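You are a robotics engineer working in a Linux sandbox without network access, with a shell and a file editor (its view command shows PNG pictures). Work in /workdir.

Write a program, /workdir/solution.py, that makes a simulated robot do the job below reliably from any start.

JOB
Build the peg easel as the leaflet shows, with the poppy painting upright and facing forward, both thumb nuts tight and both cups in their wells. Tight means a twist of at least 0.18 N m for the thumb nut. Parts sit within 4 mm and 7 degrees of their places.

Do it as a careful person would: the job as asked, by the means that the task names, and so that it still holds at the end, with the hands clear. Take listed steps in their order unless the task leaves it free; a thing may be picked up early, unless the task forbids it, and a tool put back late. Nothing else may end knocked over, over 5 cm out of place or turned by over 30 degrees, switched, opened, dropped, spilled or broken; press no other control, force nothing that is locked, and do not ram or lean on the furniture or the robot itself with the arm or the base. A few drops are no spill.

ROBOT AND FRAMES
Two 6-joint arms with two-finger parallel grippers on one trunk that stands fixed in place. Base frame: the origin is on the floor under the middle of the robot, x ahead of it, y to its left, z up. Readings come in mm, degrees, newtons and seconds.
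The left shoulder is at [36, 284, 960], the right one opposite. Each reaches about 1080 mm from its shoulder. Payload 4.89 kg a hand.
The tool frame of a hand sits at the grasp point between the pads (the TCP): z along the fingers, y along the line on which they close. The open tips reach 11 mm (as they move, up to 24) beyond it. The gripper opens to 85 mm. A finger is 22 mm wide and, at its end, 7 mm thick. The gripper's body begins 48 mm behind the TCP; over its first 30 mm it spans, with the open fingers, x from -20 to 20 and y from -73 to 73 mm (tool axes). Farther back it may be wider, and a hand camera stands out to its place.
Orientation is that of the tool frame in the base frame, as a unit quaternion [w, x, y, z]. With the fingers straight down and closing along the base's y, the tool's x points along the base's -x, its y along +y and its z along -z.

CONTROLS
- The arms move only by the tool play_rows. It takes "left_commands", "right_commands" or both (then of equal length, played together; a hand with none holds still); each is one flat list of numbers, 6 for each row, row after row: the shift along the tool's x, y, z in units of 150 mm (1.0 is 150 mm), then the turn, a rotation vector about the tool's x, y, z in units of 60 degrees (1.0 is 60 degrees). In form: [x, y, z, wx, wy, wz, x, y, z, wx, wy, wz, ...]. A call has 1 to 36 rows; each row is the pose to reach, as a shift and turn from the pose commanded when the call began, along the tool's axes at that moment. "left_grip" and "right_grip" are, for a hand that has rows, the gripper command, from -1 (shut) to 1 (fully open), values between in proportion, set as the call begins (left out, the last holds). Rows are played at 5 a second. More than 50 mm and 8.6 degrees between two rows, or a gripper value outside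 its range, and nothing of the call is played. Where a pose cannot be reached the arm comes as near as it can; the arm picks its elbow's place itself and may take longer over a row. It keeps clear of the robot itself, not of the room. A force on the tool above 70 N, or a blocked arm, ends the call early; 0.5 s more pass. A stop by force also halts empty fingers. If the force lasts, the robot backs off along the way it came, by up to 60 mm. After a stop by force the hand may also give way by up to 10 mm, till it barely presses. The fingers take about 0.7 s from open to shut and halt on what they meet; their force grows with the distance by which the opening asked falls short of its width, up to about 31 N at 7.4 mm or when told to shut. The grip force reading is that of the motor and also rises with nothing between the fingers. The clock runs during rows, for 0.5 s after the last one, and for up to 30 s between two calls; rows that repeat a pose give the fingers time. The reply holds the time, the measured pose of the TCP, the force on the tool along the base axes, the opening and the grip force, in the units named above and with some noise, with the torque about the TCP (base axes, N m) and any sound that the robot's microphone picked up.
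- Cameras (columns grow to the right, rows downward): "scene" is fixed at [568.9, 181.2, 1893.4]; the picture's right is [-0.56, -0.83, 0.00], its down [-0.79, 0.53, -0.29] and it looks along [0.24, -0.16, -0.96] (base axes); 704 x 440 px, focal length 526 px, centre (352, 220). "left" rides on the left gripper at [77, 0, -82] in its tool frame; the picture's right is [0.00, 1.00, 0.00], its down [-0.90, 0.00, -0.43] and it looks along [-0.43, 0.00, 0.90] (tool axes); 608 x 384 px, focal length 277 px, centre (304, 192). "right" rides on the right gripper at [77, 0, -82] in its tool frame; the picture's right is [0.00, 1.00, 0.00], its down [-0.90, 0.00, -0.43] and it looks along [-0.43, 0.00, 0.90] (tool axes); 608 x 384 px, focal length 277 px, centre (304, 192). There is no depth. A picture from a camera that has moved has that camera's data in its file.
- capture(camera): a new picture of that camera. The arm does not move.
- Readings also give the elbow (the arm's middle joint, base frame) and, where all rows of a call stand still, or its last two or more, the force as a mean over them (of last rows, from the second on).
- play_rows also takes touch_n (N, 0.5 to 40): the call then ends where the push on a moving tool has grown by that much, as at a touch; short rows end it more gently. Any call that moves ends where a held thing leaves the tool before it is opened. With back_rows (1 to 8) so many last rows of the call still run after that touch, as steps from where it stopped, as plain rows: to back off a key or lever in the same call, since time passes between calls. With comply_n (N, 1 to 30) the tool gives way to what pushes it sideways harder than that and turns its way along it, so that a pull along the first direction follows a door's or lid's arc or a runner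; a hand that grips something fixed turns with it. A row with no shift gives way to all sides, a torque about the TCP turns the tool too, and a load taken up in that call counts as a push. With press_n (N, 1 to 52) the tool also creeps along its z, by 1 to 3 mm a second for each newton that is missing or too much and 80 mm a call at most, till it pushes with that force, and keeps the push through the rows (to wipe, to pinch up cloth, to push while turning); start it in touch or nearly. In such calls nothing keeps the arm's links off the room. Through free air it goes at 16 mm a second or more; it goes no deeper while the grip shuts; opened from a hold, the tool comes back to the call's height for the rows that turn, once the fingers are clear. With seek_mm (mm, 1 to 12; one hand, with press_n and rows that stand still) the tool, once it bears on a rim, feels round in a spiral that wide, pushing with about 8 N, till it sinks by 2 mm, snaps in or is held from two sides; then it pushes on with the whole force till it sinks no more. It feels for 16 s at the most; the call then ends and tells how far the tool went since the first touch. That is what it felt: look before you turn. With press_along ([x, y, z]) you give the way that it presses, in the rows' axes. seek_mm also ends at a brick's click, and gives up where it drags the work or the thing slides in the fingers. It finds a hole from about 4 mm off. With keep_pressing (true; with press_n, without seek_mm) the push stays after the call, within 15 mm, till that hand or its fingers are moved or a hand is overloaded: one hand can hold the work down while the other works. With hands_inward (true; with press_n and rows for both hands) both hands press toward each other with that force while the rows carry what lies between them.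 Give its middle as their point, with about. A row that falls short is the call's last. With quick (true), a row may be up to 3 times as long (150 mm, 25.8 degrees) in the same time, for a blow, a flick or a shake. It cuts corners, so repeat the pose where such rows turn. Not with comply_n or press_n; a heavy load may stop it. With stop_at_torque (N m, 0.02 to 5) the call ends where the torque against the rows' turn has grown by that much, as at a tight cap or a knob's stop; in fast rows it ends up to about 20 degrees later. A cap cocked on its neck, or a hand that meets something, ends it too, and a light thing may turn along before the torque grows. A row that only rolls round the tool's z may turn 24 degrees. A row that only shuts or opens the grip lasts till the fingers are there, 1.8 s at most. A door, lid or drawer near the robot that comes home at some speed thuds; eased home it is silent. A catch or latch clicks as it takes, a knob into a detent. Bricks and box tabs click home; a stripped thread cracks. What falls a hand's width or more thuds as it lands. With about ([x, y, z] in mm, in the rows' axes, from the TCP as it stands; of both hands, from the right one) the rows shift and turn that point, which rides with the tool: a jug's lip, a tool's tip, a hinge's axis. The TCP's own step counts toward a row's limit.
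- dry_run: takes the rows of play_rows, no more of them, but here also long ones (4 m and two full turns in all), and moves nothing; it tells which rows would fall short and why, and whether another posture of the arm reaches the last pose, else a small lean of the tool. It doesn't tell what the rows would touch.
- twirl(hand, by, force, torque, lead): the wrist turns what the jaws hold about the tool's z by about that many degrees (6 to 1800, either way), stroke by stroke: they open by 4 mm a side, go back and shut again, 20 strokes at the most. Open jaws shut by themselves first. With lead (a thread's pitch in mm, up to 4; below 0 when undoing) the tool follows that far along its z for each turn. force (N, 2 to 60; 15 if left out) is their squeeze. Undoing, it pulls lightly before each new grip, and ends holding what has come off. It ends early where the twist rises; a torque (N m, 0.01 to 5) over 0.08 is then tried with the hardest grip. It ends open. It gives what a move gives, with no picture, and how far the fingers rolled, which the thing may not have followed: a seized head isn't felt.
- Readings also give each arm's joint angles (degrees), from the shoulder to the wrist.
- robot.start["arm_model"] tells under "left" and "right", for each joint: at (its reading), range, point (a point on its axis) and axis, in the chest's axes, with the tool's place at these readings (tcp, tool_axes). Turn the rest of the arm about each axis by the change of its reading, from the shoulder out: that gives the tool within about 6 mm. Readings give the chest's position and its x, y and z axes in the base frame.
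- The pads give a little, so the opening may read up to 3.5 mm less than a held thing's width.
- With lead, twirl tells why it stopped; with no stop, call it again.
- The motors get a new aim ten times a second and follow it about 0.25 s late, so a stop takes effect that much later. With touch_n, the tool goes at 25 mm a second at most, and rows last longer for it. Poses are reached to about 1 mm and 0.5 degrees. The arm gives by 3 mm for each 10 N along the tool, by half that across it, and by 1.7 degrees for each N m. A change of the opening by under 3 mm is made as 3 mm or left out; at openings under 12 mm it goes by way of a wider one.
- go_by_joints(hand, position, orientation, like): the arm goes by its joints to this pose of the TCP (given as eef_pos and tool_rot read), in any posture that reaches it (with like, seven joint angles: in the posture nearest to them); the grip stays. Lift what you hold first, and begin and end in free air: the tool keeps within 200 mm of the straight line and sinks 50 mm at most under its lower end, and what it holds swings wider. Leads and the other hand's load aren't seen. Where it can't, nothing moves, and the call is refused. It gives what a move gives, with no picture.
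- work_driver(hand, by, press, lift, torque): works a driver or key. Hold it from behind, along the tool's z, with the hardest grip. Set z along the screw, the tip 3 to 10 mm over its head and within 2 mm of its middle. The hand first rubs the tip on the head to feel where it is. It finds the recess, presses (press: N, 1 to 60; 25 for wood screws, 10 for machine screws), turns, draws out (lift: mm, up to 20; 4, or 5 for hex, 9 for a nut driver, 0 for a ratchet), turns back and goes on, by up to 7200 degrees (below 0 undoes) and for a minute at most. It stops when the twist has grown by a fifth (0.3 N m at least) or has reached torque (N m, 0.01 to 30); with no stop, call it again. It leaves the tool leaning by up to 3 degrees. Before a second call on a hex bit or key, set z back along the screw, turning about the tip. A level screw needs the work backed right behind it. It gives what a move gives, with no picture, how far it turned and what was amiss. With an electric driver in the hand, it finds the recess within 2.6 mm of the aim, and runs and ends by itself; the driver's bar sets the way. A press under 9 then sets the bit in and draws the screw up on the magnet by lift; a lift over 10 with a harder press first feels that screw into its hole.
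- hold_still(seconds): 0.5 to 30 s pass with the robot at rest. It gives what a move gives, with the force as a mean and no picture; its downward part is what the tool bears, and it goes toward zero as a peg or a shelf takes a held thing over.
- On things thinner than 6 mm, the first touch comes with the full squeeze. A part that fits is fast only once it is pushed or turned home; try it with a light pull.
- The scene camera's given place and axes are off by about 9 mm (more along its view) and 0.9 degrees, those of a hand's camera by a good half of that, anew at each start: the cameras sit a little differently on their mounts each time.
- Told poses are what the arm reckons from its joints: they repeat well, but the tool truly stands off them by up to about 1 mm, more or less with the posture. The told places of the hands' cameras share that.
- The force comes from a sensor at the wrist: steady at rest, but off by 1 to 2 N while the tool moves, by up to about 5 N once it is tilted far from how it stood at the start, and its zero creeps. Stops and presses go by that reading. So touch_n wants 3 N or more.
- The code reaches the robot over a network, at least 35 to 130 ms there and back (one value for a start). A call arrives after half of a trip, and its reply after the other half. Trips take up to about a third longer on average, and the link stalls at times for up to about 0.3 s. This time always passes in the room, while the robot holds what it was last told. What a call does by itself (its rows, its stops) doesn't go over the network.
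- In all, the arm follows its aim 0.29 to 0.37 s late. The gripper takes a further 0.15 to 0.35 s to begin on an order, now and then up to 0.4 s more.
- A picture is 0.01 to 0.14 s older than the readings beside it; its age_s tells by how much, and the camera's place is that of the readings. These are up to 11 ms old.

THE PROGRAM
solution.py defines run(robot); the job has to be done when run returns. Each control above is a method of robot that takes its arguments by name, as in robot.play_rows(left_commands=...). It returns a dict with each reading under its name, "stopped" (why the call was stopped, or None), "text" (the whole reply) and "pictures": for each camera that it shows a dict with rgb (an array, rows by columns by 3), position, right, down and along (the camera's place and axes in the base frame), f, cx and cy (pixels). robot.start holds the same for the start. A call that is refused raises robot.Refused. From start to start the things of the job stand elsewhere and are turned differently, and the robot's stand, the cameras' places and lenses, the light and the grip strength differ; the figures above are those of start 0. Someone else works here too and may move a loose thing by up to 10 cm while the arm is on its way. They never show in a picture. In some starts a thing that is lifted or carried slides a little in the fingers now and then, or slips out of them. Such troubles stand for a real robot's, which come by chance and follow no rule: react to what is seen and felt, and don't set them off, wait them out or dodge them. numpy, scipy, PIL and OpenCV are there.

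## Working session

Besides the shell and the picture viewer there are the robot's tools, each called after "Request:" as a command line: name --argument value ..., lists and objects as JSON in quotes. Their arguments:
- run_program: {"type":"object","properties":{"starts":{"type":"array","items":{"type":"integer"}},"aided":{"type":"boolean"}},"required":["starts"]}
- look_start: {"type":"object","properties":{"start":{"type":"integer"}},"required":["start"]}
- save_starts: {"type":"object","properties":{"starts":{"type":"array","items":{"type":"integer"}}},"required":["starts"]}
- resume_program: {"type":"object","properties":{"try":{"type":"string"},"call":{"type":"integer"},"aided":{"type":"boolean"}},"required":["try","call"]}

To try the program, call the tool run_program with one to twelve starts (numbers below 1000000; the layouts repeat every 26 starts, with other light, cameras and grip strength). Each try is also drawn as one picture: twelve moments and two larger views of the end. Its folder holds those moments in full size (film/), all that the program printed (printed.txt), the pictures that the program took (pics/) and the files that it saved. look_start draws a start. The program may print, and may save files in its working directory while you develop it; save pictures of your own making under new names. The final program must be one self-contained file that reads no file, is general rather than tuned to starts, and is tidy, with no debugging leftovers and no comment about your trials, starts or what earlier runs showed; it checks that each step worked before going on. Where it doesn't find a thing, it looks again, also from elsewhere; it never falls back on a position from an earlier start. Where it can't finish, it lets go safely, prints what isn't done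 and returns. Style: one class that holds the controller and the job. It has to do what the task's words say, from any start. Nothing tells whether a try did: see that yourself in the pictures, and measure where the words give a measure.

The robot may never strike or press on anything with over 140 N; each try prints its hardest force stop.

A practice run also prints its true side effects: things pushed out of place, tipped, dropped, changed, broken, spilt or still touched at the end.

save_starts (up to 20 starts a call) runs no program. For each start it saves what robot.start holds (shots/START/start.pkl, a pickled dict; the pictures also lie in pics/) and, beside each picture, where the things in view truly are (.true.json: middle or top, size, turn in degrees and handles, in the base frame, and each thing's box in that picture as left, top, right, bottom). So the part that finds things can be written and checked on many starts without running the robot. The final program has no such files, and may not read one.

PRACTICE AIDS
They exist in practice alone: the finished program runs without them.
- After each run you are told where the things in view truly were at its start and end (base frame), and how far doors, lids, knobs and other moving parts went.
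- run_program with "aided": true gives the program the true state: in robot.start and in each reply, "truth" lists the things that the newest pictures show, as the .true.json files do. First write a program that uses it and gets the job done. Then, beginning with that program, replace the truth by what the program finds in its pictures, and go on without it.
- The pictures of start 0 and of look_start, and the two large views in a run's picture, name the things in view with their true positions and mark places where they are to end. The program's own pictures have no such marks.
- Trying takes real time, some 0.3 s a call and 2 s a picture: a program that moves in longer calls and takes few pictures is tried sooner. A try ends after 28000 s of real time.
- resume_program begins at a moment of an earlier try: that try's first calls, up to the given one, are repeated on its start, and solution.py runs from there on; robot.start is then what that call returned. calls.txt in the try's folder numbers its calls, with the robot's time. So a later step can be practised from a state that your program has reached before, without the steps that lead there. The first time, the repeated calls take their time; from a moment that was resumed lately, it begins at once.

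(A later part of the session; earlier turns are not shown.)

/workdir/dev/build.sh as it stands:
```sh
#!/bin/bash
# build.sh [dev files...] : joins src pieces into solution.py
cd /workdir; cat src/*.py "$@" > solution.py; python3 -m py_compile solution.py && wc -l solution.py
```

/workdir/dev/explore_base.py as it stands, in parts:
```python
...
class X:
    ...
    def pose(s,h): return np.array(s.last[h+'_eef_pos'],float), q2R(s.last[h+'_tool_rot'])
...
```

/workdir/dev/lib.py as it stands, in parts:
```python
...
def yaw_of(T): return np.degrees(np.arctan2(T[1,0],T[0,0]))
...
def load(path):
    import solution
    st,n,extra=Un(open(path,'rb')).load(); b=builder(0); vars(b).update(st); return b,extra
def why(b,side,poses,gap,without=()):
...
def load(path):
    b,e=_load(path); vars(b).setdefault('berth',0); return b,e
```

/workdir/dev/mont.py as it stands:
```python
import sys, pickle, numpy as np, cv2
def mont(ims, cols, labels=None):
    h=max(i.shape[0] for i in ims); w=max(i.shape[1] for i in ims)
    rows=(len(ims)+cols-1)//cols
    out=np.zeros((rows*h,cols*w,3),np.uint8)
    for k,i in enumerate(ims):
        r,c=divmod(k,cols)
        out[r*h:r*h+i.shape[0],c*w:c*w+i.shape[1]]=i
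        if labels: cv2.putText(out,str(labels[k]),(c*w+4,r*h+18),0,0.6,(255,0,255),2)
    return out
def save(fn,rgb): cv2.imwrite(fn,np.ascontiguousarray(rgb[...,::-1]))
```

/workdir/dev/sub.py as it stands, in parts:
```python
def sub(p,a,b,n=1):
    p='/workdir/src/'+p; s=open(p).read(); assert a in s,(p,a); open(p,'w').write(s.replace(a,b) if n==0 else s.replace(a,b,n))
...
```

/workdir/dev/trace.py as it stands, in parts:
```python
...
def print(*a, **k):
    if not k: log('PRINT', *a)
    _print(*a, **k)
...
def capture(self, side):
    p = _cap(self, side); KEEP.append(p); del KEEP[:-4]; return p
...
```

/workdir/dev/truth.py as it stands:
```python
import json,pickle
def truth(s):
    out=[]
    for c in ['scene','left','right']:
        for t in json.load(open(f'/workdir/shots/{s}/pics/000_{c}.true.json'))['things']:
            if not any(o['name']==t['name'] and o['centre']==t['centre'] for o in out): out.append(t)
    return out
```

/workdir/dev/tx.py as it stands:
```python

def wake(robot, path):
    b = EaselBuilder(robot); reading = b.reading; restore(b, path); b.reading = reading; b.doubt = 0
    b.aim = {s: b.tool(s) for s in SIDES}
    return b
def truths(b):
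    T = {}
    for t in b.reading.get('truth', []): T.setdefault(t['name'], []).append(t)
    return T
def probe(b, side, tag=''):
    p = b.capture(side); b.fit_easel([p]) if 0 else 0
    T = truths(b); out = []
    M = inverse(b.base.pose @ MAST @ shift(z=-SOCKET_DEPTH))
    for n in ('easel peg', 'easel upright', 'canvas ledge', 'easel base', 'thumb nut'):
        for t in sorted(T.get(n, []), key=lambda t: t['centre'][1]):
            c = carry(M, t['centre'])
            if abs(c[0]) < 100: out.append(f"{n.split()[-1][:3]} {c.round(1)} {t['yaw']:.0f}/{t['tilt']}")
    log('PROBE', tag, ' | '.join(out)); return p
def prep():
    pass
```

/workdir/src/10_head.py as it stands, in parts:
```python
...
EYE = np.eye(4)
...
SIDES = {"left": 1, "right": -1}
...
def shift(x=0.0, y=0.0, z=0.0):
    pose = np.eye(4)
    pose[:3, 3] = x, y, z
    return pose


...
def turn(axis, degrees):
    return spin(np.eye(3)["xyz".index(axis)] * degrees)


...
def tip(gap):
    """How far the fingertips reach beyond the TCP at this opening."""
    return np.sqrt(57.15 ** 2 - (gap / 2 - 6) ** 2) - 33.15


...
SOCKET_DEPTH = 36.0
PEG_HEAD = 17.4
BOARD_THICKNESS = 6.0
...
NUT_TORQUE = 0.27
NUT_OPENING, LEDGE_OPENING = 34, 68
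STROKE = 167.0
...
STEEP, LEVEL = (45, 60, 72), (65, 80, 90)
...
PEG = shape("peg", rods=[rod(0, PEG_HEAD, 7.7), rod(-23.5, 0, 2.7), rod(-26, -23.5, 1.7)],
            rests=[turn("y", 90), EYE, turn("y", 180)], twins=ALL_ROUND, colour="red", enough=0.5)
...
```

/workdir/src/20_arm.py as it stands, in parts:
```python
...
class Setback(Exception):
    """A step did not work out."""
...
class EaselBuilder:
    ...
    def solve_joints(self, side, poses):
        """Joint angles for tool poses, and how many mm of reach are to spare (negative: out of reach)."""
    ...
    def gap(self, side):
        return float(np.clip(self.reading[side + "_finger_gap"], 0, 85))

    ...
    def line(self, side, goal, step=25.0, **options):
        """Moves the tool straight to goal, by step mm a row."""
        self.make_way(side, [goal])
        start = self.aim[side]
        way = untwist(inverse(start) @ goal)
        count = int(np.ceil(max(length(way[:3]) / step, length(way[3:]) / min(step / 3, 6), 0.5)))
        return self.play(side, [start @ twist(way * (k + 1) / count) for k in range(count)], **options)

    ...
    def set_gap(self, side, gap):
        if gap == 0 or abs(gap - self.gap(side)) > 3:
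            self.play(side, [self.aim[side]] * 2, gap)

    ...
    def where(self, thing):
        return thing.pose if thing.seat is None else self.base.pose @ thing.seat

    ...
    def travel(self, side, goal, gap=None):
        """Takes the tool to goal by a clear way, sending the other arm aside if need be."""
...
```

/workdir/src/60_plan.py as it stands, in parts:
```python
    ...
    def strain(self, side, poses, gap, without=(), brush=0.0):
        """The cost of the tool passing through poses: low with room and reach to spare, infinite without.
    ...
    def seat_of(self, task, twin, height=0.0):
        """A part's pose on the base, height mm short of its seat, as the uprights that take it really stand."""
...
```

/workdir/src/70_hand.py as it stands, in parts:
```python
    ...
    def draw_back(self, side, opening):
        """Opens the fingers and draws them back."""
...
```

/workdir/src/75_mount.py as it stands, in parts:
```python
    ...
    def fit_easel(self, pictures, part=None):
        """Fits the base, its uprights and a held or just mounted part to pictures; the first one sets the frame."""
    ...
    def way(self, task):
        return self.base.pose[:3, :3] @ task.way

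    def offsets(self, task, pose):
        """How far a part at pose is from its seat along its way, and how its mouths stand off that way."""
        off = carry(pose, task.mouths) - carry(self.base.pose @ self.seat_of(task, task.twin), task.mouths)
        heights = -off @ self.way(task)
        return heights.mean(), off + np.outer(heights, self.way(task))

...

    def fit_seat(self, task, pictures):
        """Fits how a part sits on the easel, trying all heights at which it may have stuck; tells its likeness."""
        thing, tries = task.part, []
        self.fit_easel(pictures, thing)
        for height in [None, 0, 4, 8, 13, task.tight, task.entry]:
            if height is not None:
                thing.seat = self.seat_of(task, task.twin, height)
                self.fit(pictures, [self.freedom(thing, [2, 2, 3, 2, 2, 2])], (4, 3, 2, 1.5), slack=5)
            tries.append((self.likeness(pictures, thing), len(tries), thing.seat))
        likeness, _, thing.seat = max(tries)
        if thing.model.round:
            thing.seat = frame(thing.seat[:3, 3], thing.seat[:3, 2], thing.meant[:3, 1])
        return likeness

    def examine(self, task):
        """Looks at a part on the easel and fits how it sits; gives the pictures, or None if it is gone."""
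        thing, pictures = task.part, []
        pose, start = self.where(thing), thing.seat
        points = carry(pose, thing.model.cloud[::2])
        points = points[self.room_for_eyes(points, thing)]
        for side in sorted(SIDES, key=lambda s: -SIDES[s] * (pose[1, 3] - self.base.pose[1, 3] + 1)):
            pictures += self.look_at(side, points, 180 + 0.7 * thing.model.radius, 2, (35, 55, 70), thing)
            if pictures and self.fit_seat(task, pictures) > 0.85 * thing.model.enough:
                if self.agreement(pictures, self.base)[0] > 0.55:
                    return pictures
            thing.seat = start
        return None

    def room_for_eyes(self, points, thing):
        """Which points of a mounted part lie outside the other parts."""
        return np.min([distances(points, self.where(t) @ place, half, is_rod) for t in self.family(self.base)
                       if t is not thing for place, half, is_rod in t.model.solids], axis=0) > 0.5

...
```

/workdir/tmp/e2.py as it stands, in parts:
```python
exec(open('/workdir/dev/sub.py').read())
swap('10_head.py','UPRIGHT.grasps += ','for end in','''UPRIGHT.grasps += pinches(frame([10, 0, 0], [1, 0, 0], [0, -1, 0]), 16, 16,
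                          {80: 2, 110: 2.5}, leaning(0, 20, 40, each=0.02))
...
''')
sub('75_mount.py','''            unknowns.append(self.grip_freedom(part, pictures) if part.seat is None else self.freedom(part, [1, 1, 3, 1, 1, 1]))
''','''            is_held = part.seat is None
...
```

```bash
cd /workdir && sed -n '/^\[296\]/,/^\[335\]/p' runs/041_start55/log.txt | cut -c1-200; sed -n '/def draw_back/,/def make_room/p' src/70_hand.py; sed -n '/def choose_carry/,$p' src/60_plan.py
```

```text
[296]   fit base [-0.24  1.9   0.11 -0.06  0.03 -0.43] part [-0.52 -0.76  0.63 -0.07 -1.35  0.09] like [0.88 0.9  0.75 0.77] tops [-0.3 -0.   0. ] [ 0.6 -0.  -0. ]
[296] EXAMINED peg like 0.82 height 0.6 miss [1.2] lean 2.8 HOME
[296]     TRUE easel peg [775.0, 5.0, 815.0] -85.0 81 on mast [-59.5  -3.8  55.6]
[296]     TRUE easel peg [781.0, -115.0, 815.0] -90.0 81 on mast [60.7 -3.1 55.7]
[296] === move base
[303] inspect right base [762.99 -55.23 769.45] yaw -87.4 tilt 0.1 like 0.92 2
[305] grasp right base cost 6.2 open 62 tip [  5.  -78.5  15.5] z [ 0.5   0.   -0.87] x [-0.87  0.   -0.5 ] 
[310]   last look base [0.92 0.95 0.91] points 364
[312]     r  {'touch_n': 6} pos [684.6 -53.2 773.9] F [0.4 0.1 0.1] T [0.08 0.09 0.  ] gap 62.5  
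[313]     r  {'right_grip': -1.0} pos [684.2 -52.6 773.8] F [ 0.8  0.1 -0.4] T [ 0.1   0.02 -0.1 ] gap 48.0  
[318]     r  {'touch_n': 4} pos [836.1 -21.2 775. ] F [ 1.5  0.4 -3.4] T [-0.15 -0.04  0.03] gap 48.0 stopped in row 5 (right hand): TOUCH 
[329] inspect right base [757.72 -11.35 769.27] yaw 86.6 tilt 0.0 like 0.94 2
[329] review
[335]   fit base [ 0.06  0.84  0.2  -0.11  0.19 -0.06] part  like [0.87 0.93] tops [-0.6 -0.2 -0.1] [-1.  -0.2 -0.5]
    def draw_back(self, side, opening):
        """Opens the fingers and draws them back."""
        self.held[side] = None
        if self.gap(side) < opening - 3:
            self.play(side, [self.aim[side]] * 5, min(opening, 85))
        if apart(self.tool(side), self.aim[side])[0] > 1.5:
            self.aim[side] = self.tool(side)
        for back in (50, 30):
            if self.solve_joints(side, self.aim[side] @ shift(z=-back))[1] > 0:
                self.line(side, self.aim[side] @ shift(z=-back), step=12)
                break

    def set_down(self, side, place):
        """Lowers what a hand holds onto place till it touches, and lets go."""
        thing = self.held[side]
        self.line(side, shift(z=6) @ place @ inverse(thing.grip), step=12)
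        self.line(side, shift(z=-3) @ place @ inverse(thing.grip), step=2, touch_n=4)
        self.draw_back(side, thing.width + 12)
        thing.pose = place

    def move_base(self, goal):
        """Lifts the base a little and carries it to goal, in two goes if it is far; tells whether there was a way."""
        base = self.base
        for _ in range(6):
            pictures = self.inspect(base, self.free_hand(base))
            distance, turned = apart(base.pose, goal)
            if distance < 10 and turned < 4:
                return True
            if self.room_among(self.base_at(goal), self.family(base)) < 2:
                return False
            stops = [goal] + [goal @ turn("z", yaw) for yaw in (90, -90, 180) if distance > 15]
            plan = next(filter(None, map(self.choose_carry, stops)), None)
            if plan is None:
                return False
            self.park_other(plan.side)
            self.grasp(base, plan, pictures)
            self.line(plan.side, plan.way[0] @ plan.grasp.pose, step=8)
            if self.play(plan.side, [pose @ plan.grasp.pose for pose in plan.way[1:-1]]):
                raise Setback("the base was stopped on its way")
            self.set_down(plan.side, plan.way[-1])
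        raise Setback("the base does not stay at its place")

    def make_room(self):
    def choose_carry(self, goal):
        """A hand, a grasp and a low way by which the base gets to goal; None if there is none."""
        base, plans = self.base, []
        family = self.family(base)
        rotation = untwist(inverse(base.pose) @ goal)[5]
        ways = []
        for yaw in (rotation, rotation - 360 * np.sign(rotation))[:1 + (abs(rotation) > 150)]:
            for lift, early in product((14, 28, 48), (1, 0.5, 2)):
                steps = np.linspace(0, 1, 6 + int(abs(yaw) / 8))
                way = [shift(*(goal - base.pose)[:3, 3] * t ** early + lift * UP) @ base.pose @ turn("z", yaw * t)
                       for t in steps]
                if min(self.room(self.base_at(pose), family) for pose in way) > 6:
                    ways += [way + [goal]] * int(self.room_among(self.base_at(goal), family) > 1)
                    break
        for side, way in product(SIDES, ways):
            for index, (cost, _, opening) in self.pick_options(side, base, base.pose).items():
                grasp = BASE.grasps[index]
                path = [pose @ grasp.pose for pose in way] + [goal @ grasp.pose @ shift(z=-60)]
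                start, base.pose = base.pose, goal
                cost += self.strain(side, path[-3:], opening, family[:1])
                base.pose = start
                cost += self.strain(side, path, opening, family)
                plans.append(Record(cost=cost, side=side, grasp=grasp, pose=base.pose, opening=opening, way=way))
        return min((plan for plan in plans if plan.cost < np.inf), key=lambda plan: plan.cost, default=None)
```

```bash
cd /workdir && sed -n '/def vantage/,$p' src/50_look.py; sed -n '1,/def free_places/p' src/60_plan.py; sed -n '1,/def draw_back/p' src/70_hand.py
```

```text
    def vantage(self, side, points, distance, slants, taken=(), without=None, coming=()):
        """A tool pose within easy reach that shows the points well, from another side than the eyes taken.

        It keeps clear of the poses that the other tool is coming to.
        """
        centre, other = points.mean(0), np.vstack([self.other_arm(side, pose) for pose in [None, *coming]])
        balls = self.body(OTHER[side], self.aim[OTHER[side]], self.gap(OTHER[side]))
        things = [(t.model, self.where(t)) for t in self.things if t is not without]
        rolls = np.array([turn("z", roll) for roll in range(0, 360, 30)])
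        poses, costs = [], []
        for slant, azimuth in product({*slants, min(slants) - 15}, range(0, 360, 20)):
            ray = shift(*centre) @ turn("z", azimuth) @ turn("y", 180 - slant)
            alike = sum(max(0, 1 - angle(-ray[:3, 2], before - centre) / 60) for before in taken)
            for scale in (1, 1.25, 1.6):
                hid = 1 - self.unblocked(carry(ray, [0, 0, -scale * distance]), points, balls, things).mean()
                poses += list(ray @ rolls @ shift(0, 0.12 * scale * distance, -scale * distance) @ inverse(LENS))
                costs += [5 * hid + 4 * alike + 3 * (scale - 1) + 0.7 * (slant not in slants)] * len(rolls)
        joints, spare = self.solve_joints(side, poses)
        effort = length((joints - self.solve_joints(side, self.aim[side])[0]) * [1, 1, 0.6, 0.6, 0.6, 0.3])
        order = [k for k in np.argsort(costs + effort / 100) if spare[k] > 10]
        clear = (poses[k] for k in order if self.free_room(side, poses[k], other, 85) > 14)
        return next((pose for pose in islice(clear, 6) if self.route(side, pose) is not None), None)

    def look_at(self, side, points, distance, count, slants=(20, 35), without=None):
        """Up to count pictures of the points from different sides."""
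        pictures = []
        for _ in range(count):
            taken = [picture.told[:3, 3] for picture in pictures]
            pose = self.vantage(side, points, distance, slants, taken, without)
            if pose is None:
                self.park_other(side)
                pose = self.vantage(side, points, distance, slants, taken, without)
            if pose is not None:
                self.travel(side, pose, gap=85)
                pictures.append(self.capture(side))
        return pictures

    def loose(self):
        return [t for t in self.things if t.seat is None and t.model.grasps and not self.is_held(t)]

    def is_gone(self, pictures, thing):
        """Whether the pictures show a thing's place well, and the thing is not there."""
        shown = sum(self.in_sight(p, carry(thing.pose, thing.model.cloud), thing).mean() for p in pictures
                    if length(p.told[:3, 3] - self.middle(thing)) < 380)
        if shown < 1.3 or self.likeness(pictures, thing) > 0.8 * thing.model.enough:
            return False
        before = thing.pose
        if self.settle(pictures, thing, rough=True) > thing.model.enough:
            return False
        thing.pose = before
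        return True

    def lose(self, thing):
        """Books a thing as fallen to the table, to be looked for."""
        thing.pose, thing.seat = shift(*self.middle(thing)[:2], self.table.height) @ thing.model.rests[0], None
        self.lost.append(thing)

    def free_hand(self, thing):
        """The empty hand that is nearest to a thing."""
        empty = [side for side in SIDES if not self.held[side]]
        return max(empty, key=lambda side: SIDES[side] * (self.middle(thing)[1] - 1))

    def find_again(self, thing):
        """Looks for a thing that is not where it was: first around that place, then all over the table."""
        model, centre = thing.model, np.r_[self.middle(thing)[:2], self.table.height + 10]
        family = self.family(thing)
        side = self.free_hand(thing)
        around = centre + np.vstack([ring(70, 8)[0], ring(130, 8)[0]])
        pictures = []
        for reach in (150, 1000, 1000):
            if reach < 1000:
                pictures += self.look_at(side, around, 330 if len(family) == 1 else 470, 3, (10, 25), thing)
            else:
                pictures += self.survey(jitter=len(pictures) > 3)
            window = np.clip([centre[:2] - reach, centre[:2] + reach], *self.window(90))
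            everything, self.things = self.things, [t for t in self.things if not any(t is f for f in family)]
            found = [t for likeness, t in self.search(model, pictures, window, model.rests)
                     if likeness > model.enough and not self.crowded(t)]
            self.things = everything
            if found:
                thing.pose = found[0].pose
                return
        raise Setback(f"the {model.name} cannot be found")

    def inspect(self, thing, side):
        """Measures a loose thing from close by, and follows up whatever is seen to have been moved."""
        model = thing.model
        for _ in range(3):
            pictures = self.look_at(side, carry(thing.pose, model.cloud[::3]), 165 + 0.7 * model.radius,
                                    3 if model.round else 2, without=thing)
            others = [t for t in self.loose() if t is not thing and self.is_gone(pictures, t)]
            best = self.unstick(pictures, thing, self.settle(pictures, thing, rough=True))
            if model.round and best < 0.8:
                window = self.middle(thing)[:2] + [[-30, -30], [30, 30]]
                everything, self.things = self.things, [t for t in self.things if t is not thing]
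                for likeness, other in self.search(model, pictures, window, model.rests, 2):
                    if likeness > best and not self.crowded(other):
                        best, thing.pose = likeness, other.pose
                self.things = everything
            for other in others + [thing] * int(best < model.enough):
                self.find_again(other)
            if best >= model.enough and not others:
                return pictures
        raise Setback(f"the {model.name} cannot be made out")

    # ------------------------------------------------------------ choosing grasps

    def strain(self, side, poses, gap, without=(), brush=0.0):
        """The cost of the tool passing through poses: low with room and reach to spare, infinite without.

        After setbacks the costs are shaken, so that another way gets its turn.
        """
        joints, spare = self.solve_joints(side, poses)
        if spare.min() < 3 or np.abs(np.diff(joints, axis=0)).max() > 60:
            return np.inf
        least = 40.0
        for pose in poses:
            balls = self.body(side, pose, gap)
            balls[:, 3] += 4 * (balls[:, 3] > 12)
            least = min(least, self.room(balls, without, ground=6) + brush)
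            if least < 1.2:
                return np.inf
        roll, shake = np.abs(joints[:, 5]).max(), self.doubt * self.random.random()
        return 8 / least + 20 / (spare.min() + 5) + roll / 400 + max(roll - 155, 0) / 8 + shake

    def pick_options(self, side, thing, pose):
        """For each grasp that can take the thing at pose: its cost, the thing's pose as a twin, and the opening."""
        options, family = {}, self.family(thing)
        if thing.model.round and abs(pose[2, 2]) < 0.99:
            pose = frame(pose[:3, 3], pose[:3, 2], np.cross(UP, pose[:3, 2]))
        for index, grasp in enumerate(thing.model.grasps):
            tools = [(pose @ twin, pose @ twin @ grasp.pose) for twin in thing.model.twins]
            tools = [pair for pair in tools if pair[1][2, 2] < -0.5 and abs(pair[1][2, 1]) < 0.8]
            for place, tool in tools:
                path = [tool, tool @ shift(z=-20), tool @ shift(z=-60), shift(z=40) @ tool]
                for margin, brush, extra in ((14, 0, 0), (7, 0, 1), (6, 2.5, 6)):
                    cost = extra + 2 * (1 + tool[2, 2]) + 2 * abs(tool[2, 1]) + grasp.cost
                    if cost < options.get(index, [np.inf])[0]:
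                        cost += self.strain(side, path, grasp.width + margin, family[:1], brush)
                        if cost < options.get(index, [np.inf])[0]:
                            options[index] = (cost, place, grasp.width + margin)
        return options

    def seat_of(self, task, twin, height=0.0):
        """A part's pose on the base, height mm short of its seat, as the uprights that take it really stand."""
        pose = shift(*-height * task.way) @ task.seat @ twin
        hosts = [t for t in self.all_of(UPRIGHT) if t.seat is not None and np.sign(t.seat[0, 3]) in task.hosts]
        if not hosts:
            return pose
        top = UPRIGHT.cloud[UPRIGHT.cloud[:, 2] > 170]
        meant, real = (np.vstack([carry(getattr(t, key), top) for t in hosts]) for key in ("meant", "seat"))
        rotation = Rotation.align_vectors(real - real.mean(0), meant - meant.mean(0))[0]
        return shift(*real.mean(0)) @ spin(rotation.as_rotvec(degrees=True)) @ shift(*-meant.mean(0)) @ pose

    def approach(self, task, twin, grip, height):
        """The tool pose that holds a part height mm short of its seat."""
        return self.base.pose @ self.seat_of(task, twin, height) @ inverse(grip)

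    def stop_short(self, task, grip, width):
        """How far from its seat a part comes to a stop: a nut at its thread, a peg where the fingertips would touch."""
        if task.model is not PEG:
            return THREAD_LENGTH * (task.model is NUT)
        corners = carry(inverse(grip), [[x, 0, tip(width)] for x in (-11, 11)])
        return max(0.0, 2 - corners[:, 2].min())

    def seat_option(self, side, thing, task, grip, width, brush=0.0):
        """The cost of mounting a part that is held with this grip, and the twin of its seat that is easiest."""
        short = self.stop_short(task, grip, width)
        heights = np.linspace(short * (task.model is PEG), task.entry + 25, 3 + int(task.entry / 40))
        best = (np.inf, None)
        if short > 13 or task.model is NUT and angle(grip[:3, 2], -UP) > 8:
            return best
        for twin in task.model.twins:
            path = [self.approach(task, twin, grip, height) for height in heights]
            if path[0][2, 2] < 0.1:
                cost = self.strain(side, [path[0] @ shift(z=-45)] + path, width + 10, [thing], brush)
                best = min(best, (cost, twin), key=lambda option: option[0])
        return best

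    def seat_costs(self, thing, task):
        return {side: [self.seat_option(side, thing, task, inverse(grasp.pose), grasp.width)[0]
                       for grasp in thing.model.grasps] for side in SIDES}

    def choose(self, thing, pose, follow_costs):
        """The cheapest way to take a thing at pose, given what each grasp costs afterwards; None if there is none."""
        plans = [Record(cost=cost + follow_costs[side][index], side=side, grasp=thing.model.grasps[index], pose=place,
                        opening=opening)
                 for side in SIDES if min(follow_costs[side]) < np.inf
                 for index, (cost, place, opening) in self.pick_options(side, thing, pose).items()]
        return min((plan for plan in plans if plan.cost < np.inf), key=lambda plan: plan.cost, default=None)

    def free_places(self, thing, rest, toward):

    # ------------------------------------------------------------ taking and setting down

    def still_holds(self, side):
        thing = self.held[side]
        return bool(thing) and max(thing.width - 6, 1) < self.gap(side) < thing.width + 4

    def check_hold(self, side):
        if not self.still_holds(side):
            raise Setback(f"the {self.held[side].model.name} has left the fingers")

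    def shows_depth(self, thing, pictures):
        """Whether the pictures tell how far a held thing is from its hand's camera; a cup mirrors too much for that."""
        return len(pictures) > 1 and thing.model is not CUP

    def grip_freedom(self, thing, pictures):
        free = self.shows_depth(thing, pictures) or not thing.model.round
        return self.freedom(thing, [3, 0.4, 2 if free else 0.15, 0.7, 5 if free else 1.5, 0.7], SIGHT)

    def fit_grip(self, side, pictures):
        """Fits how a thing sits in the fingers; the hand's own picture is the first."""
        thing = self.held[side]
        start, tries, deep = thing.grip, [], self.shows_depth(thing, pictures)
        trials = [(depth, 0) for depth in (0, 3, -3, 6, -6)] if deep else [(0, 0), (0, 8)]
        for attempt in range(len(trials) + 12):
            if attempt < len(trials):
                slide, slack = shift(z=trials[attempt][0]), trials[attempt][1]
            elif max(tries)[0] < thing.model.enough:
                slide = twist(self.random.normal(size=6) * [4, 0, 3 * deep, 0, 8, 0])
            else:
                break
            thing.grip = SIGHT @ slide @ inverse(SIGHT) @ start
            self.fit(pictures, [self.grip_freedom(thing, pictures)], (5, 3, 2, 1.5), slack)
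            tries.append((self.likeness(pictures, thing), attempt, thing.grip))
        likeness, _, thing.grip = max(tries)
        thing.pose = self.aim[side] @ thing.grip
        return likeness

    def measure_grip(self, side):
        self.check_hold(side)
        return self.fit_grip(side, [self.capture(side)])

    def grasp(self, thing, plan, pictures):
        """Closes the fingers on a loose thing, after a last look that it is still there."""
        side, grasp = plan.side, plan.grasp
        thing.pose = plan.pose
        if self.arm_room(side, [plan.pose @ grasp.pose]) < 90:
            self.park_other(side)
        self.travel(side, plan.pose @ grasp.pose @ shift(z=-60), gap=plan.opening)
        pictures = [self.capture(side)] + pictures
        self.settle(pictures, thing, drifts=self.drifts(pictures))
        if self.likeness(pictures[:1], thing) < (0.85 - 0.1 * self.doubt) * thing.model.enough:
            raise Setback(f"the {thing.model.name} is no longer where it was")
        tool = self.where(thing) @ grasp.pose
        self.line(side, tool @ shift(z=-26))
        self.line(side, tool, step=5, touch_n=6)
        if apart(self.tool(side), tool)[0] > 3:
            self.line(side, tool @ shift(z=-60))
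            raise Setback(f"the fingers met something on their way to the {thing.model.name}")
        self.set_gap(side, 0)
        thing.grip, thing.width, self.held[side] = inverse(grasp.pose), grasp.width, thing
        if not self.still_holds(side):
            self.draw_back(side, plan.opening)
            raise Setback(f"the fingers missed the {thing.model.name}")
        thing.pose, thing.seat = self.aim[side] @ thing.grip, None

    def take(self, thing, plan, pictures):
        self.grasp(thing, plan, pictures)
        self.line(plan.side, shift(z=40) @ self.aim[plan.side], step=12)
        self.measure_grip(plan.side)

    def draw_back(self, side, opening):
```

```bash
cd /workdir && cp -r src tmp/src_bak4 && cat dev/sub.py && python3 - <<'E'
exec(open('dev/sub.py').read())
sub('75_mount.py','''    def fit_seat(self, task, pictures):''','''    def pull_home(self, task, pictures):
        """Draws a peg into its hole by the end that stands out behind the upright."""
        thing = task.part
        holds = [shift(0, 3, -UPRIGHT_DEPTH) @ turn("x", tilt) @ turn("z", 90) @ shift(-11, 0, -tip(PEG_OPENING))
                 for tilt in (4, 12, 20)]
        seat = self.base.pose @ self.seat_of(task, EYE)
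        plans = [(self.strain(side, [seat @ hold @ shift(z=-back) for back in (6, 25, 50)], PEG_OPENING, [thing]),
                  side, hold) for side in SIDES for hold in holds]
        cost, side, hold = min(plans, key=lambda plan: plan[0])
        if cost == np.inf:
            raise Setback("no hand can reach the peg on the easel")
        self.travel(side, seat @ hold @ shift(z=-45), gap=85)
        self.fit_easel([self.capture(side)] + pictures, thing)
        height = self.offsets(task, self.where(thing))[0]
        seat = self.base.pose @ self.seat_of(task, EYE)
        self.set_gap(side, PEG_OPENING)
        self.line(side, seat @ shift(z=-12) @ hold, step=12)
        self.line(side, seat @ hold, step=2, touch_n=4)
        self.set_gap(side, 0)
        if self.gap(side) > 1:
            self.line(side, shift(*self.way(task) * (height + 1.5)) @ self.aim[side], step=1, touch_n=8)
        self.draw_back(side, PEG_OPENING)
        thing.seat = self.seat_of(task, task.twin)

    def fit_seat(self, task, pictures):''')
sub('75_mount.py','''2, (35, 55, 70), thing)''','''2, slants, thing)''')
sub('75_mount.py','''        points = points[self.room_for_eyes(points, thing)]
''','''        points = points[self.room_for_eyes(points, thing)]
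        slants = LEVEL if task.model is PEG and self.yaw > 0 else (35, 55, 70)
''')
sub('10_head.py','NUT_OPENING, LEDGE_OPENING = 34, 68','PEG_OPENING, NUT_OPENING, LEDGE_OPENING = 13, 34, 68')
sub('10_head.py','PEG_HEAD = 17.4','UPRIGHT_DEPTH, PEG_HEAD = 16.0, 17.4')
E
cat > dev/t1.py <<'E'

def run(robot):
    b = wake(robot, CHECK)
    for task in b.tasks[2:4]:
        for k in range(2):
            pics = b.examine(task)
            if pics is None: break
            if k == 0: b.pull_home(task, pics)
CHECK = '/workdir/runs/041_start55/c0726_install.pkl'
E
dev/build.sh dev/trace.py dev/tx.py dev/t1.py
```

```text
def sub(p,a,b,n=1):
    p='/workdir/src/'+p; s=open(p).read(); assert a in s,(p,a); open(p,'w').write(s.replace(a,b) if n==0 else s.replace(a,b,n))
def swap(p,start,end,new):
    p='/workdir/src/'+p; s=open(p).read(); a=s.index(start); b=s.index(end,a+1) if end else len(s); open(p,'w').write(s[:a]+new+s[b:])
2558 solution.py
```

Request:
resume_program --try "041_start55" --call 726 --aided true

```text
start 55: the program crashed; ended at 1497 s after 5 calls; force stops 0; side effects: none; picture: runs/043_start55/film.png
truly, at the start (base frame, mm): easel base middle [856.0, -35.0, 770.0], turned -98.0 degrees; easel upright middle [814.0, 203.0, 754.0], turned -90.0 degrees; easel peg middle [763.0, 372.0, 754.0], turned 10.0 degrees; dipper cup middle [690.0, 263.0, 761.0], turned 8.0 degrees; easel upright middle [814.0, 147.0, 754.0], turned -90.0 degrees; easel peg middle [749.0, 292.0, 754.0], turned -66.0 degrees; dipper cup middle [678.0, -322.0, 761.0], turned 93.0 degrees; canvas ledge middle [810.0, -216.0, 760.0], turned 0.0 degrees; poppy field painting middle [810.0, -400.0, 811.0], turned 180.0 degrees; top canvas holder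 middle [855.0, -306.0, 757.0], turned 0.0 degrees; head rail middle [867.0, 270.0, 754.0], turned 13.0 degrees; thumb nut middle [831.0, 372.0, 753.0], turned 113.0 degrees; thumb nut middle [717.0, 353.0, 753.0], turned 19.0 degrees; upright parts board middle [811.0, 243.0, 758.0], turned -90.0 degrees; ledge parts board middle [810.0, -305.0, 753.0], turned -90.0 degrees
truly, at the end (base frame, mm): easel base middle [756.0, -11.0, 770.0], turned 86.0 degrees; easel upright middle [724.0, 51.0, 892.0], turned 86.0 degrees; easel peg middle [737.0, -70.0, 815.0], turned 88.0 degrees; dipper cup middle [690.0, 263.0, 761.0], turned 8.0 degrees; easel upright middle [716.0, -68.0, 892.0], turned 86.0 degrees; easel peg middle [749.0, 49.0, 816.0], turned 81.0 degrees; dipper cup middle [678.0, -322.0, 761.0], turned 93.0 degrees; canvas ledge middle [743.0, -10.0, 838.0], turned 86.0 degrees; poppy field painting middle [734.0, -9.0, 908.0], turned 86.0 degrees; top canvas holder middle [714.0, -8.0, 973.0], turned 86.0 degrees; head rail middle [695.0, -7.0, 1002.0], turned -94.0 degrees; thumb nut middle [697.0, 53.0, 1017.0], turned 54.0 degrees; thumb nut middle [690.0, -66.0, 1017.0], turned -87.0 degrees; ledge parts board middle [810.0, -305.0, 753.0], turned -90.0 degrees; upright parts board middle [811.0, 243.0, 758.0], turned -90.0 degrees
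Traceback (most recent call last):
  File "solution.py", line 2557, in run
    if k == 0: b.pull_home(task, pics)
               ~~~~~~~~~~~^^^^^^^^^^^^
  File "solution.py", line 2023, in pull_home
    raise Setback("no hand can reach the peg on the easel")
<run_path>.Setback: no hand can reach the peg on the easel
```

```bash
cd /workdir && cut -c1-200 runs/043_start55/log.txt; ls runs/043_start55
```

```text
[728]      pegs 1491.4 [[-60.8, -5.5, 55.0], [58.8, -10.1, 55.1]]
[731]      pegs 1496.8 [[-60.8, -5.5, 55.0], [58.8, -10.1, 55.1]]
[731]   fit base [-0.34 -0.75 -0.46 -0.23  0.08 -0.02] part [ 0.32 -0.24  0.9   0.05 -3.64  0.  ] like [0.84 0.69 0.36 0.17] tops [-1.9 -2.5 -0.3] [-0.6 -0.2  0.5]
[731] EXAMINED peg like 0.57 height 5.3 miss [0.9] lean 3.1 not home
[731]     TRUE easel peg [737.0, -70.0, 815.0] 88.0 81 on mast [-60.5  -5.2  55.5]
[731]     TRUE easel peg [749.0, 49.0, 816.0] 81.0 82 on mast [59.  -9.8 55.7]
calls.txt
film
film.png
log.txt
o0731_examine.jpg
o0731_fit.jpg
pics
printed.txt
solution.py
```

View /workdir/runs/043_start55/o0731_examine.jpg

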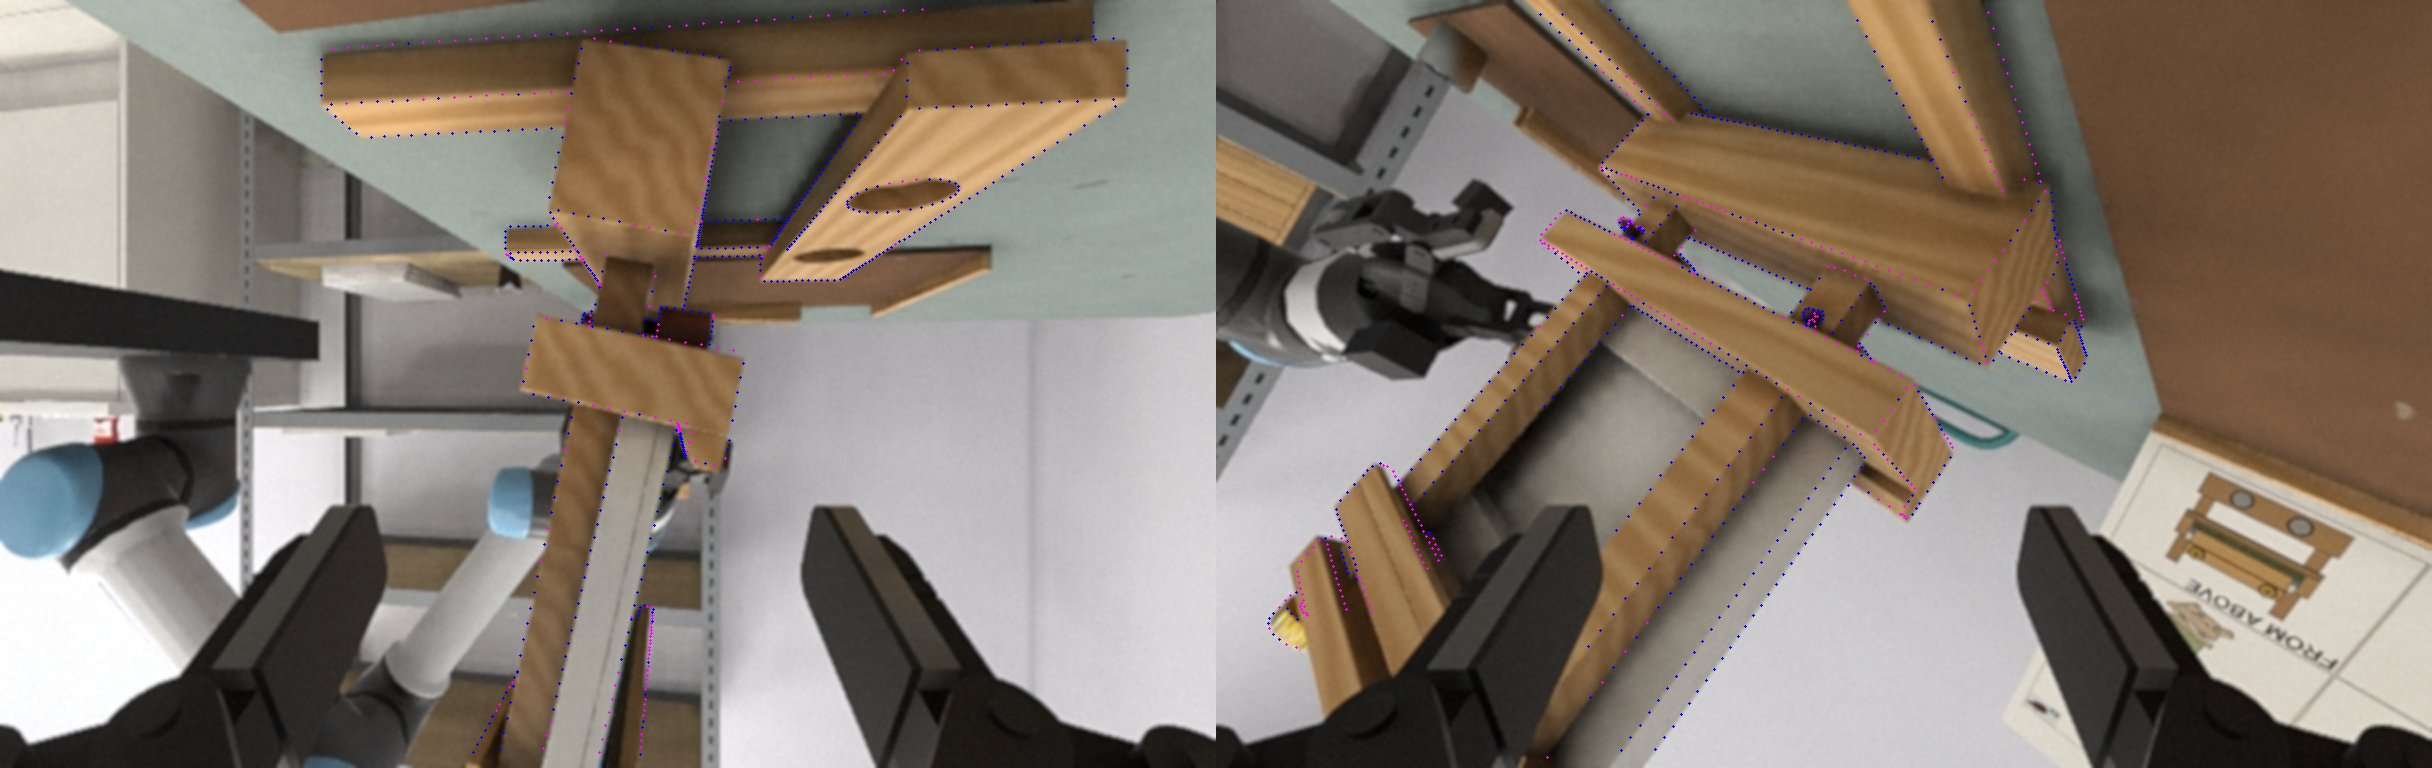

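```bash
cd /workdir && export OMP_NUM_THREADS=1 OPENBLAS_NUM_THREADS=1 && cat > tmp/r1.py <<'E'
exec(open('dev/lib.py').read())
b,_=load('runs/041_start55/c0726_install.pkl')
print(b.table, [t.seat[:3,3] for t in b.tasks[2:4]])
for task in b.tasks[2:4]:
  seat=b.base.pose@b.seat_of(task,EYE)
  for side in SIDES:
    for tilt in (4,12,20,30):
      hold=shift(0,3,-16)@turn('x',tilt)@turn('z',90)@shift(-11,0,-tip(13))
      P=[seat@hold@shift(z=-k) for k in (6,25,50)]
      print(side,tilt,P[0][:3,3],P[0][:3,2],P[0][:3,0],b.solve_joints(side,P[0])[0],why(b,side,P,13,[task.part]))
E
python3 tmp/r1.py
```

```text
namespace(height=740.0, near=np.float64(609.6582305034332), far=np.float64(979.6582305034332)) [array([60.  , 10.93, 76.23]), array([-60.  ,  10.93,  76.23])]
left 4 [702.45  53.02 801.12] [ 0.99 -0.06  0.14] [-0.14  0.    0.99] [ 26.6   78.67  84.08 261.29 112.77 176.44] reach [-99. -99. -99.] [ 27.  79.  84. 261. 113. 176.]
left 12 [700.64  53.11 805.19] [ 1.   -0.06 -0.  ] [ 0. -0.  1.] [ 26.79  73.23  90.83 253.91 113.23 179.82] reach [-99. -99. -99.] [ 27.  73.  91. 254. 113. 180.]
left 20 [699.41  53.17 809.47] [ 0.99 -0.06 -0.14] [ 0.14 -0.01  0.99] [  26.76   67.62   96.46  245.23  112.98 -176.76] reach [-99. -99. -99.] [  27.   68.   96.  245.  113. -177.]
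left 30 [698.73  53.19 815.  ] [ 0.95 -0.06 -0.31] [ 0.31 -0.02  0.95] [  26.39   60.5   101.68  232.61  111.71 -172.76] reach [-99. 313. 334.] [  26.   61.  102.  233.  112. -173.]
right 4 [702.45  53.02 801.12] [ 0.99 -0.06  0.14] [-0.14  0.    0.99] [ 38.23  84.83  62.11 247.44 131.34 173.26] reach [-99. -99. -99.] [ 38.  85.  62. 247. 131. 173.]
right 12 [700.64  53.11 805.19] [ 1.   -0.06 -0.  ] [ 0. -0.  1.] [  38.47   78.68   70.76  239.26  132.03 -179.64] reach [-99. -99. -99.] [  38.   79.   71.  239.  132. -180.]
right 20 [699.41  53.17 809.47] [ 0.99 -0.06 -0.14] [ 0.14 -0.01  0.99] [  38.39   72.6    77.99  229.71  131.4  -172.52] reach [-99. 190. 205.] [  38.   73.   78.  230.  131. -173.]
right 30 [698.73  53.19 815.  ] [ 0.95 -0.06 -0.31] [ 0.31 -0.02  0.95] [  37.82   65.23   84.72  216.39  128.86 -164.45] (np.float64(-192.9), 'table', 0, array([-120.,   33., -242.]), np.float64(68.0))
left 4 [694.85 -66.5  801.05] [ 0.99 -0.06  0.14] [-0.14  0.01  0.99] [ 37.4   83.41  66.74 249.75 123.42 174.87] reach [-99. -99. -99.] [ 37.  83.  67. 250. 123. 175.]
left 12 [693.03 -66.37 805.12] [ 1.   -0.06 -0.  ] [0. 0. 1.] [  37.61   77.5    74.73  242.23  123.98 -179.81] reach [-99. -99. -99.] [  38.   78.   75.  242.  124. -180.]
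left 20 [691.8  -66.28 809.4 ] [ 0.99 -0.06 -0.14] [ 0.14 -0.01  0.99] [  37.54   71.67   81.3   233.36  123.51 -174.47] reach [-99. -99. -99.] [  38.   72.   81.  233.  124. -174.]
left 30 [691.11 -66.22 814.92] [ 0.95 -0.06 -0.31] [ 0.31 -0.02  0.95] [  37.07   64.57   87.38  220.69  121.54 -168.3 ] (np.float64(-208.5), 'table', 0, array([-122.,  -25., -242.]), np.float64(68.0))
right 4 [694.85 -66.5  801.05] [ 0.99 -0.06  0.14] [-0.14  0.01  0.99] [ 28.64  79.02  82.66 261.11 121.9  174.8 ] reach [-99. -99. -99.] [ 29.  79.  83. 261. 122. 175.]
right 12 [693.03 -66.37 805.12] [ 1.   -0.06 -0.  ] [0. 0. 1.] [ 28.89  73.54  89.61 253.15 122.53 179.82] reach [-99. -99. -99.] [ 29.  74.  90. 253. 123. 180.]
right 20 [691.8  -66.28 809.4 ] [ 0.99 -0.06 -0.14] [ 0.14 -0.01  0.99] [  28.84   67.85   95.54  243.93  122.15 -175.12] reach [-99. -99. -99.] [  29.   68.   96.  244.  122. -175.]
right 30 [691.11 -66.22 814.92] [ 0.95 -0.06 -0.31] [ 0.31 -0.02  0.95] [  28.34   60.57  101.21  230.81  120.3  -169.25] (np.float64(-209.4), 'table', 0, array([-123.,   23., -242.]), np.float64(68.0))
```

```bash
cd /workdir && python3 - <<'E'
exec(open('dev/sub.py').read())
sub('75_mount.py','''        holds = [shift(0, 3, -UPRIGHT_DEPTH) @ turn("x", tilt) @ turn("z", 90) @ shift(-11, 0, -tip(PEG_OPENING))
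                 for tilt in (4, 12, 20)]
''','''        holds = [shift(0, 6.1 - 8 * np.tan(np.radians(tilt)), -UPRIGHT_DEPTH) @ turn("x", tilt)
                 @ shift(0, -11, -tip(PEG_OPENING)) @ turn("z", roll) for tilt in (22, 28, 34) for roll in (90, -90)]
''')
E
export OMP_NUM_THREADS=1 OPENBLAS_NUM_THREADS=1 && cat > tmp/r1.py <<'E'
exec(open('dev/lib.py').read())
for d in sorted(glob.glob('runs/04[01]_start*')):
  C=sorted(glob.glob(d+'/c*_install.pkl'))
  b,_=load(C[-1])
  if not b.tasks[9].done: continue
  print(d, b.base.pose[:2,3], round(yaw_of(b.base.pose)), round(b.table.near))
  for task in b.tasks[2:4]:
    seat=b.base.pose@b.seat_of(task,EYE)
    print('   ',[[round(float(b.strain(side,[seat@shift(0, 6.1 - 8 * np.tan(np.radians(tilt)), -16)@turn('x',tilt)@shift(0,-11,-tip(13))@turn('z',roll)@shift(z=-k) for k in (6,25,50)],13,[task.part])),1) for tilt in (16,22,28,34,40)] for side in SIDES for roll in (90,-90)])
print(b.links['left'].limits)
E
python3 tmp/r1.py
```

```text
runs/040_start52 [799.81  -8.29] 88 662
    [[inf, inf, inf, 6.0, 5.4], [inf, 3.6, 3.7, 3.6, 3.3], [inf, inf, 5.8, 5.2, 4.5], [inf, 3.6, 3.7, 3.7, 3.4]]
    [[inf, inf, 6.3, 5.8, 5.1], [3.8, 3.9, 4.1, 4.0, 3.7], [inf, inf, 6.6, 6.2, 5.6], [3.7, 3.9, 4.0, 4.0, 3.7]]
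runs/041_start55 [755.09 -10.91] 86 610
    [[inf, inf, inf, 8.1, 7.2], [inf, inf, 5.8, 5.7, 5.0], [inf, inf, 7.7, 7.0, 5.8], [inf, inf, 5.9, 5.8, 5.1]]
    [[inf, inf, 7.3, 6.7, 5.8], [inf, 4.9, 5.1, 5.0, 4.4], [inf, inf, 7.4, 6.8, 5.9], [inf, 4.9, 5.1, 4.9, 4.4]]
runs/041_start56 [798.21  29.31] 92 659
    [[inf, inf, 6.6, 6.2, 5.5], [3.7, 3.9, 4.0, 3.9, 3.5], [inf, inf, 6.2, 5.7, 4.9], [3.8, 4.0, 4.1, 4.0, 3.6]]
    [[inf, inf, 5.4, 4.9, 4.3], [inf, 3.1, 3.2, 3.2, 3.0], [inf, inf, inf, 5.4, 5.0], [inf, 3.1, 3.2, 3.1, 2.9]]
runs/041_start59 [799.94  93.82] 99 662
    [[inf, inf, 8.2, 7.6, 6.4], [5.2, 5.6, 5.8, 5.6, 4.8], [inf, inf, 8.3, 7.7, 6.5], [5.3, 5.7, 5.9, 5.7, 4.8]]
    [[inf, 7.8, 7.5, 6.8, 5.6], [inf, inf, 5.6, 5.4, 4.8], [inf, inf, inf, 8.0, 7.1], [inf, inf, 5.6, 5.4, 4.7]]
runs/041_start60 [ 758.98 -125.91] 77 612
    [[inf, inf, inf, inf, 5.9], [inf, inf, inf, 3.9, 3.5], [inf, inf, 5.6, 4.9, 4.0], [inf, inf, inf, 3.9, 3.5]]
    [[inf, inf, 6.5, 6.0, 5.3], [inf, inf, 4.0, 3.9, 3.5], [inf, inf, 6.1, 5.6, 4.9], [inf, 3.9, 4.0, 3.9, 3.5]]
runs/041_start61 [757.76 -58.71] 83 610
    [[inf, inf, inf, 6.5, 5.9], [inf, inf, 4.2, 4.0, 3.6], [inf, inf, 5.9, 5.2, 4.3], [inf, inf, 4.2, 4.1, 3.6]]
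    [[inf, inf, 6.4, 5.9, 5.1], [inf, inf, 4.1, 4.0, 3.6], [inf, inf, 6.3, 5.8, 5.0], [inf, 4.0, 4.1, 4.0, 3.6]]
runs/041_start62 [800.57  -9.36] 88 661
    [[inf, inf, inf, 6.8, 6.1], [inf, 4.3, 4.5, 4.4, 4.0], [inf, inf, 6.6, 6.0, 5.2], [inf, 4.4, 4.5, 4.4, 4.0]]
    [[inf, inf, 7.2, 6.7, 5.8], [4.5, 4.8, 4.9, 4.9, 4.4], [inf, inf, 7.4, 7.0, 6.2], [4.5, 4.7, 4.9, 4.8, 4.4]]
runs/041_start63 [758.03  -7.84] 86 611
    [[inf, inf, inf, 7.4, 6.7], [inf, inf, 5.0, 5.0, 4.5], [inf, inf, 6.9, 6.3, 5.3], [inf, inf, 5.1, 5.1, 4.6]]
    [[inf, inf, 7.4, 7.0, 6.2], [inf, 4.9, 5.2, 5.2, 4.8], [inf, inf, 7.5, 7.1, 6.3], [inf, 4.9, 5.1, 5.2, 4.8]]
runs/041_start67 [ 756.72 -118.68] 76 610
    [[inf, inf, inf, inf, 7.1], [inf, inf, inf, 5.2, 4.5], [inf, inf, 6.8, 6.0, 4.9], [inf, inf, inf, 5.2, 4.6]]
    [[inf, inf, 7.2, 6.8, 6.1], [inf, inf, 4.6, 4.6, 4.3], [inf, inf, 6.7, 6.2, 5.4], [inf, 4.4, 4.6, 4.6, 4.2]]
runs/041_start71 [798.16  -5.58] 87 660
    [[inf, inf, inf, 7.0, 6.2], [inf, 4.5, 4.6, 4.5, 4.0], [inf, 7.0, 6.6, 6.0, 5.0], [inf, 4.5, 4.7, 4.5, 4.0]]
    [[inf, inf, 6.6, 6.1, 5.3], [4.0, 4.2, 4.3, 4.2, 3.8], [inf, inf, 6.7, 6.2, 5.5], [3.9, 4.1, 4.3, 4.2, 3.8]]
runs/041_start76 [798.28  -5.14] 88 661
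    [[inf, inf, inf, 8.3, 7.2], [inf, 5.8, 6.1, 5.9, 5.1], [inf, inf, 8.2, 7.5, 6.2], [inf, 5.9, 6.1, 6.0, 5.1]]
    [[inf, inf, 7.7, 7.1, 6.0], [4.9, 5.2, 5.4, 5.3, 4.6], [inf, inf, 7.9, 7.4, 6.4], [4.9, 5.2, 5.4, 5.3, 4.6]]
[[-170.  170.]
 [ -95.  112.]
 [   2.  164.]
 [ -66.  273.]
 [-170.  170.]
 [-175.  175.]]
```

```bash
cd /workdir && dev/build.sh dev/trace.py dev/tx.py dev/t1.py
```

```text
2558 solution.py
```

Request:
resume_program --try "041_start55" --call 726 --aided true

```text
start 55: the program crashed; ended at 1497 s after 5 calls; force stops 0; side effects: none; picture: runs/044_start55/film.png
truly, at the start (base frame, mm): easel base middle [856.0, -35.0, 770.0], turned -98.0 degrees; easel upright middle [814.0, 203.0, 754.0], turned -90.0 degrees; easel peg middle [763.0, 372.0, 754.0], turned 10.0 degrees; dipper cup middle [690.0, 263.0, 761.0], turned 8.0 degrees; easel upright middle [814.0, 147.0, 754.0], turned -90.0 degrees; easel peg middle [749.0, 292.0, 754.0], turned -66.0 degrees; dipper cup middle [678.0, -322.0, 761.0], turned 93.0 degrees; canvas ledge middle [810.0, -216.0, 760.0], turned 0.0 degrees; poppy field painting middle [810.0, -400.0, 811.0], turned 180.0 degrees; top canvas holder middle [855.0, -306.0, 757.0], turned 0.0 degrees; head rail middle [867.0, 270.0, 754.0], turned 13.0 degrees; thumb nut middle [831.0, 372.0, 753.0], turned 113.0 degrees; thumb nut middle [717.0, 353.0, 753.0], turned 19.0 degrees; upright parts board middle [811.0, 243.0, 758.0], turned -90.0 degrees; ledge parts board middle [810.0, -305.0, 753.0], turned -90.0 degrees
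truly, at the end (base frame, mm): easel base middle [756.0, -11.0, 770.0], turned 86.0 degrees; easel upright middle [724.0, 51.0, 892.0], turned 86.0 degrees; easel peg middle [737.0, -70.0, 815.0], turned 88.0 degrees; dipper cup middle [690.0, 263.0, 761.0], turned 8.0 degrees; easel upright middle [716.0, -68.0, 892.0], turned 86.0 degrees; easel peg middle [749.0, 49.0, 816.0], turned 81.0 degrees; dipper cup middle [678.0, -322.0, 761.0], turned 93.0 degrees; canvas ledge middle [743.0, -10.0, 838.0], turned 86.0 degrees; poppy field painting middle [734.0, -9.0, 908.0], turned 86.0 degrees; top canvas holder middle [714.0, -8.0, 973.0], turned 86.0 degrees; head rail middle [695.0, -7.0, 1002.0], turned -94.0 degrees; thumb nut middle [697.0, 53.0, 1017.0], turned 54.0 degrees; thumb nut middle [690.0, -66.0, 1017.0], turned -87.0 degrees; ledge parts board middle [810.0, -305.0, 753.0], turned -90.0 degrees; upright parts board middle [811.0, 243.0, 758.0], turned -90.0 degrees
Traceback (most recent call last):
  File "solution.py", line 2557, in run
    if k == 0: b.pull_home(task, pics)
               ~~~~~~~~~~~^^^^^^^^^^^^
  File "solution.py", line 2023, in pull_home
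    raise Setback("no hand can reach the peg on the easel")
<run_path>.Setback: no hand can reach the peg on the easel
```

```bash
cd /workdir && cut -c1-200 runs/044_start55/log.txt; ls runs/044_start55
```

```text
[728]      pegs 1491.4 [[-60.8, -5.5, 55.0], [58.8, -10.1, 55.1]]
[731]      pegs 1496.8 [[-60.8, -5.5, 55.0], [58.8, -10.1, 55.1]]
[731]   fit base [-0.25 -0.94 -0.75 -0.24  0.08  0.02] part [ 0.12  0.37  0.62  0.25 -3.39  0.01] like [0.84 0.68 0.35 0.16] tops [ 0.8 -1.   0.2] [-0.2 -0.2  0.3]
[731] EXAMINED peg like 0.57 height 5.0 miss [2.6] lean 3.3 not home
[731]     TRUE easel peg [737.0, -70.0, 815.0] 88.0 81 on mast [-60.6  -5.   55.8]
[731]     TRUE easel peg [749.0, 49.0, 816.0] 81.0 82 on mast [58.9 -9.7 56. ]
calls.txt
film
film.png
log.txt
o0731_examine.jpg
o0731_fit.jpg
pics
printed.txt
solution.py
```

```bash
cd /workdir && python3 - <<'E'
exec(open('dev/sub.py').read())
sub('75_mount.py','''(6, 25, 50)], PEG_OPENING, [thing]),''','''(6, 25, 50)], PEG_OPENING, [thing], 2),''')
E
dev/build.sh dev/trace.py dev/tx.py dev/t1.py
```

```text
2558 solution.py
```

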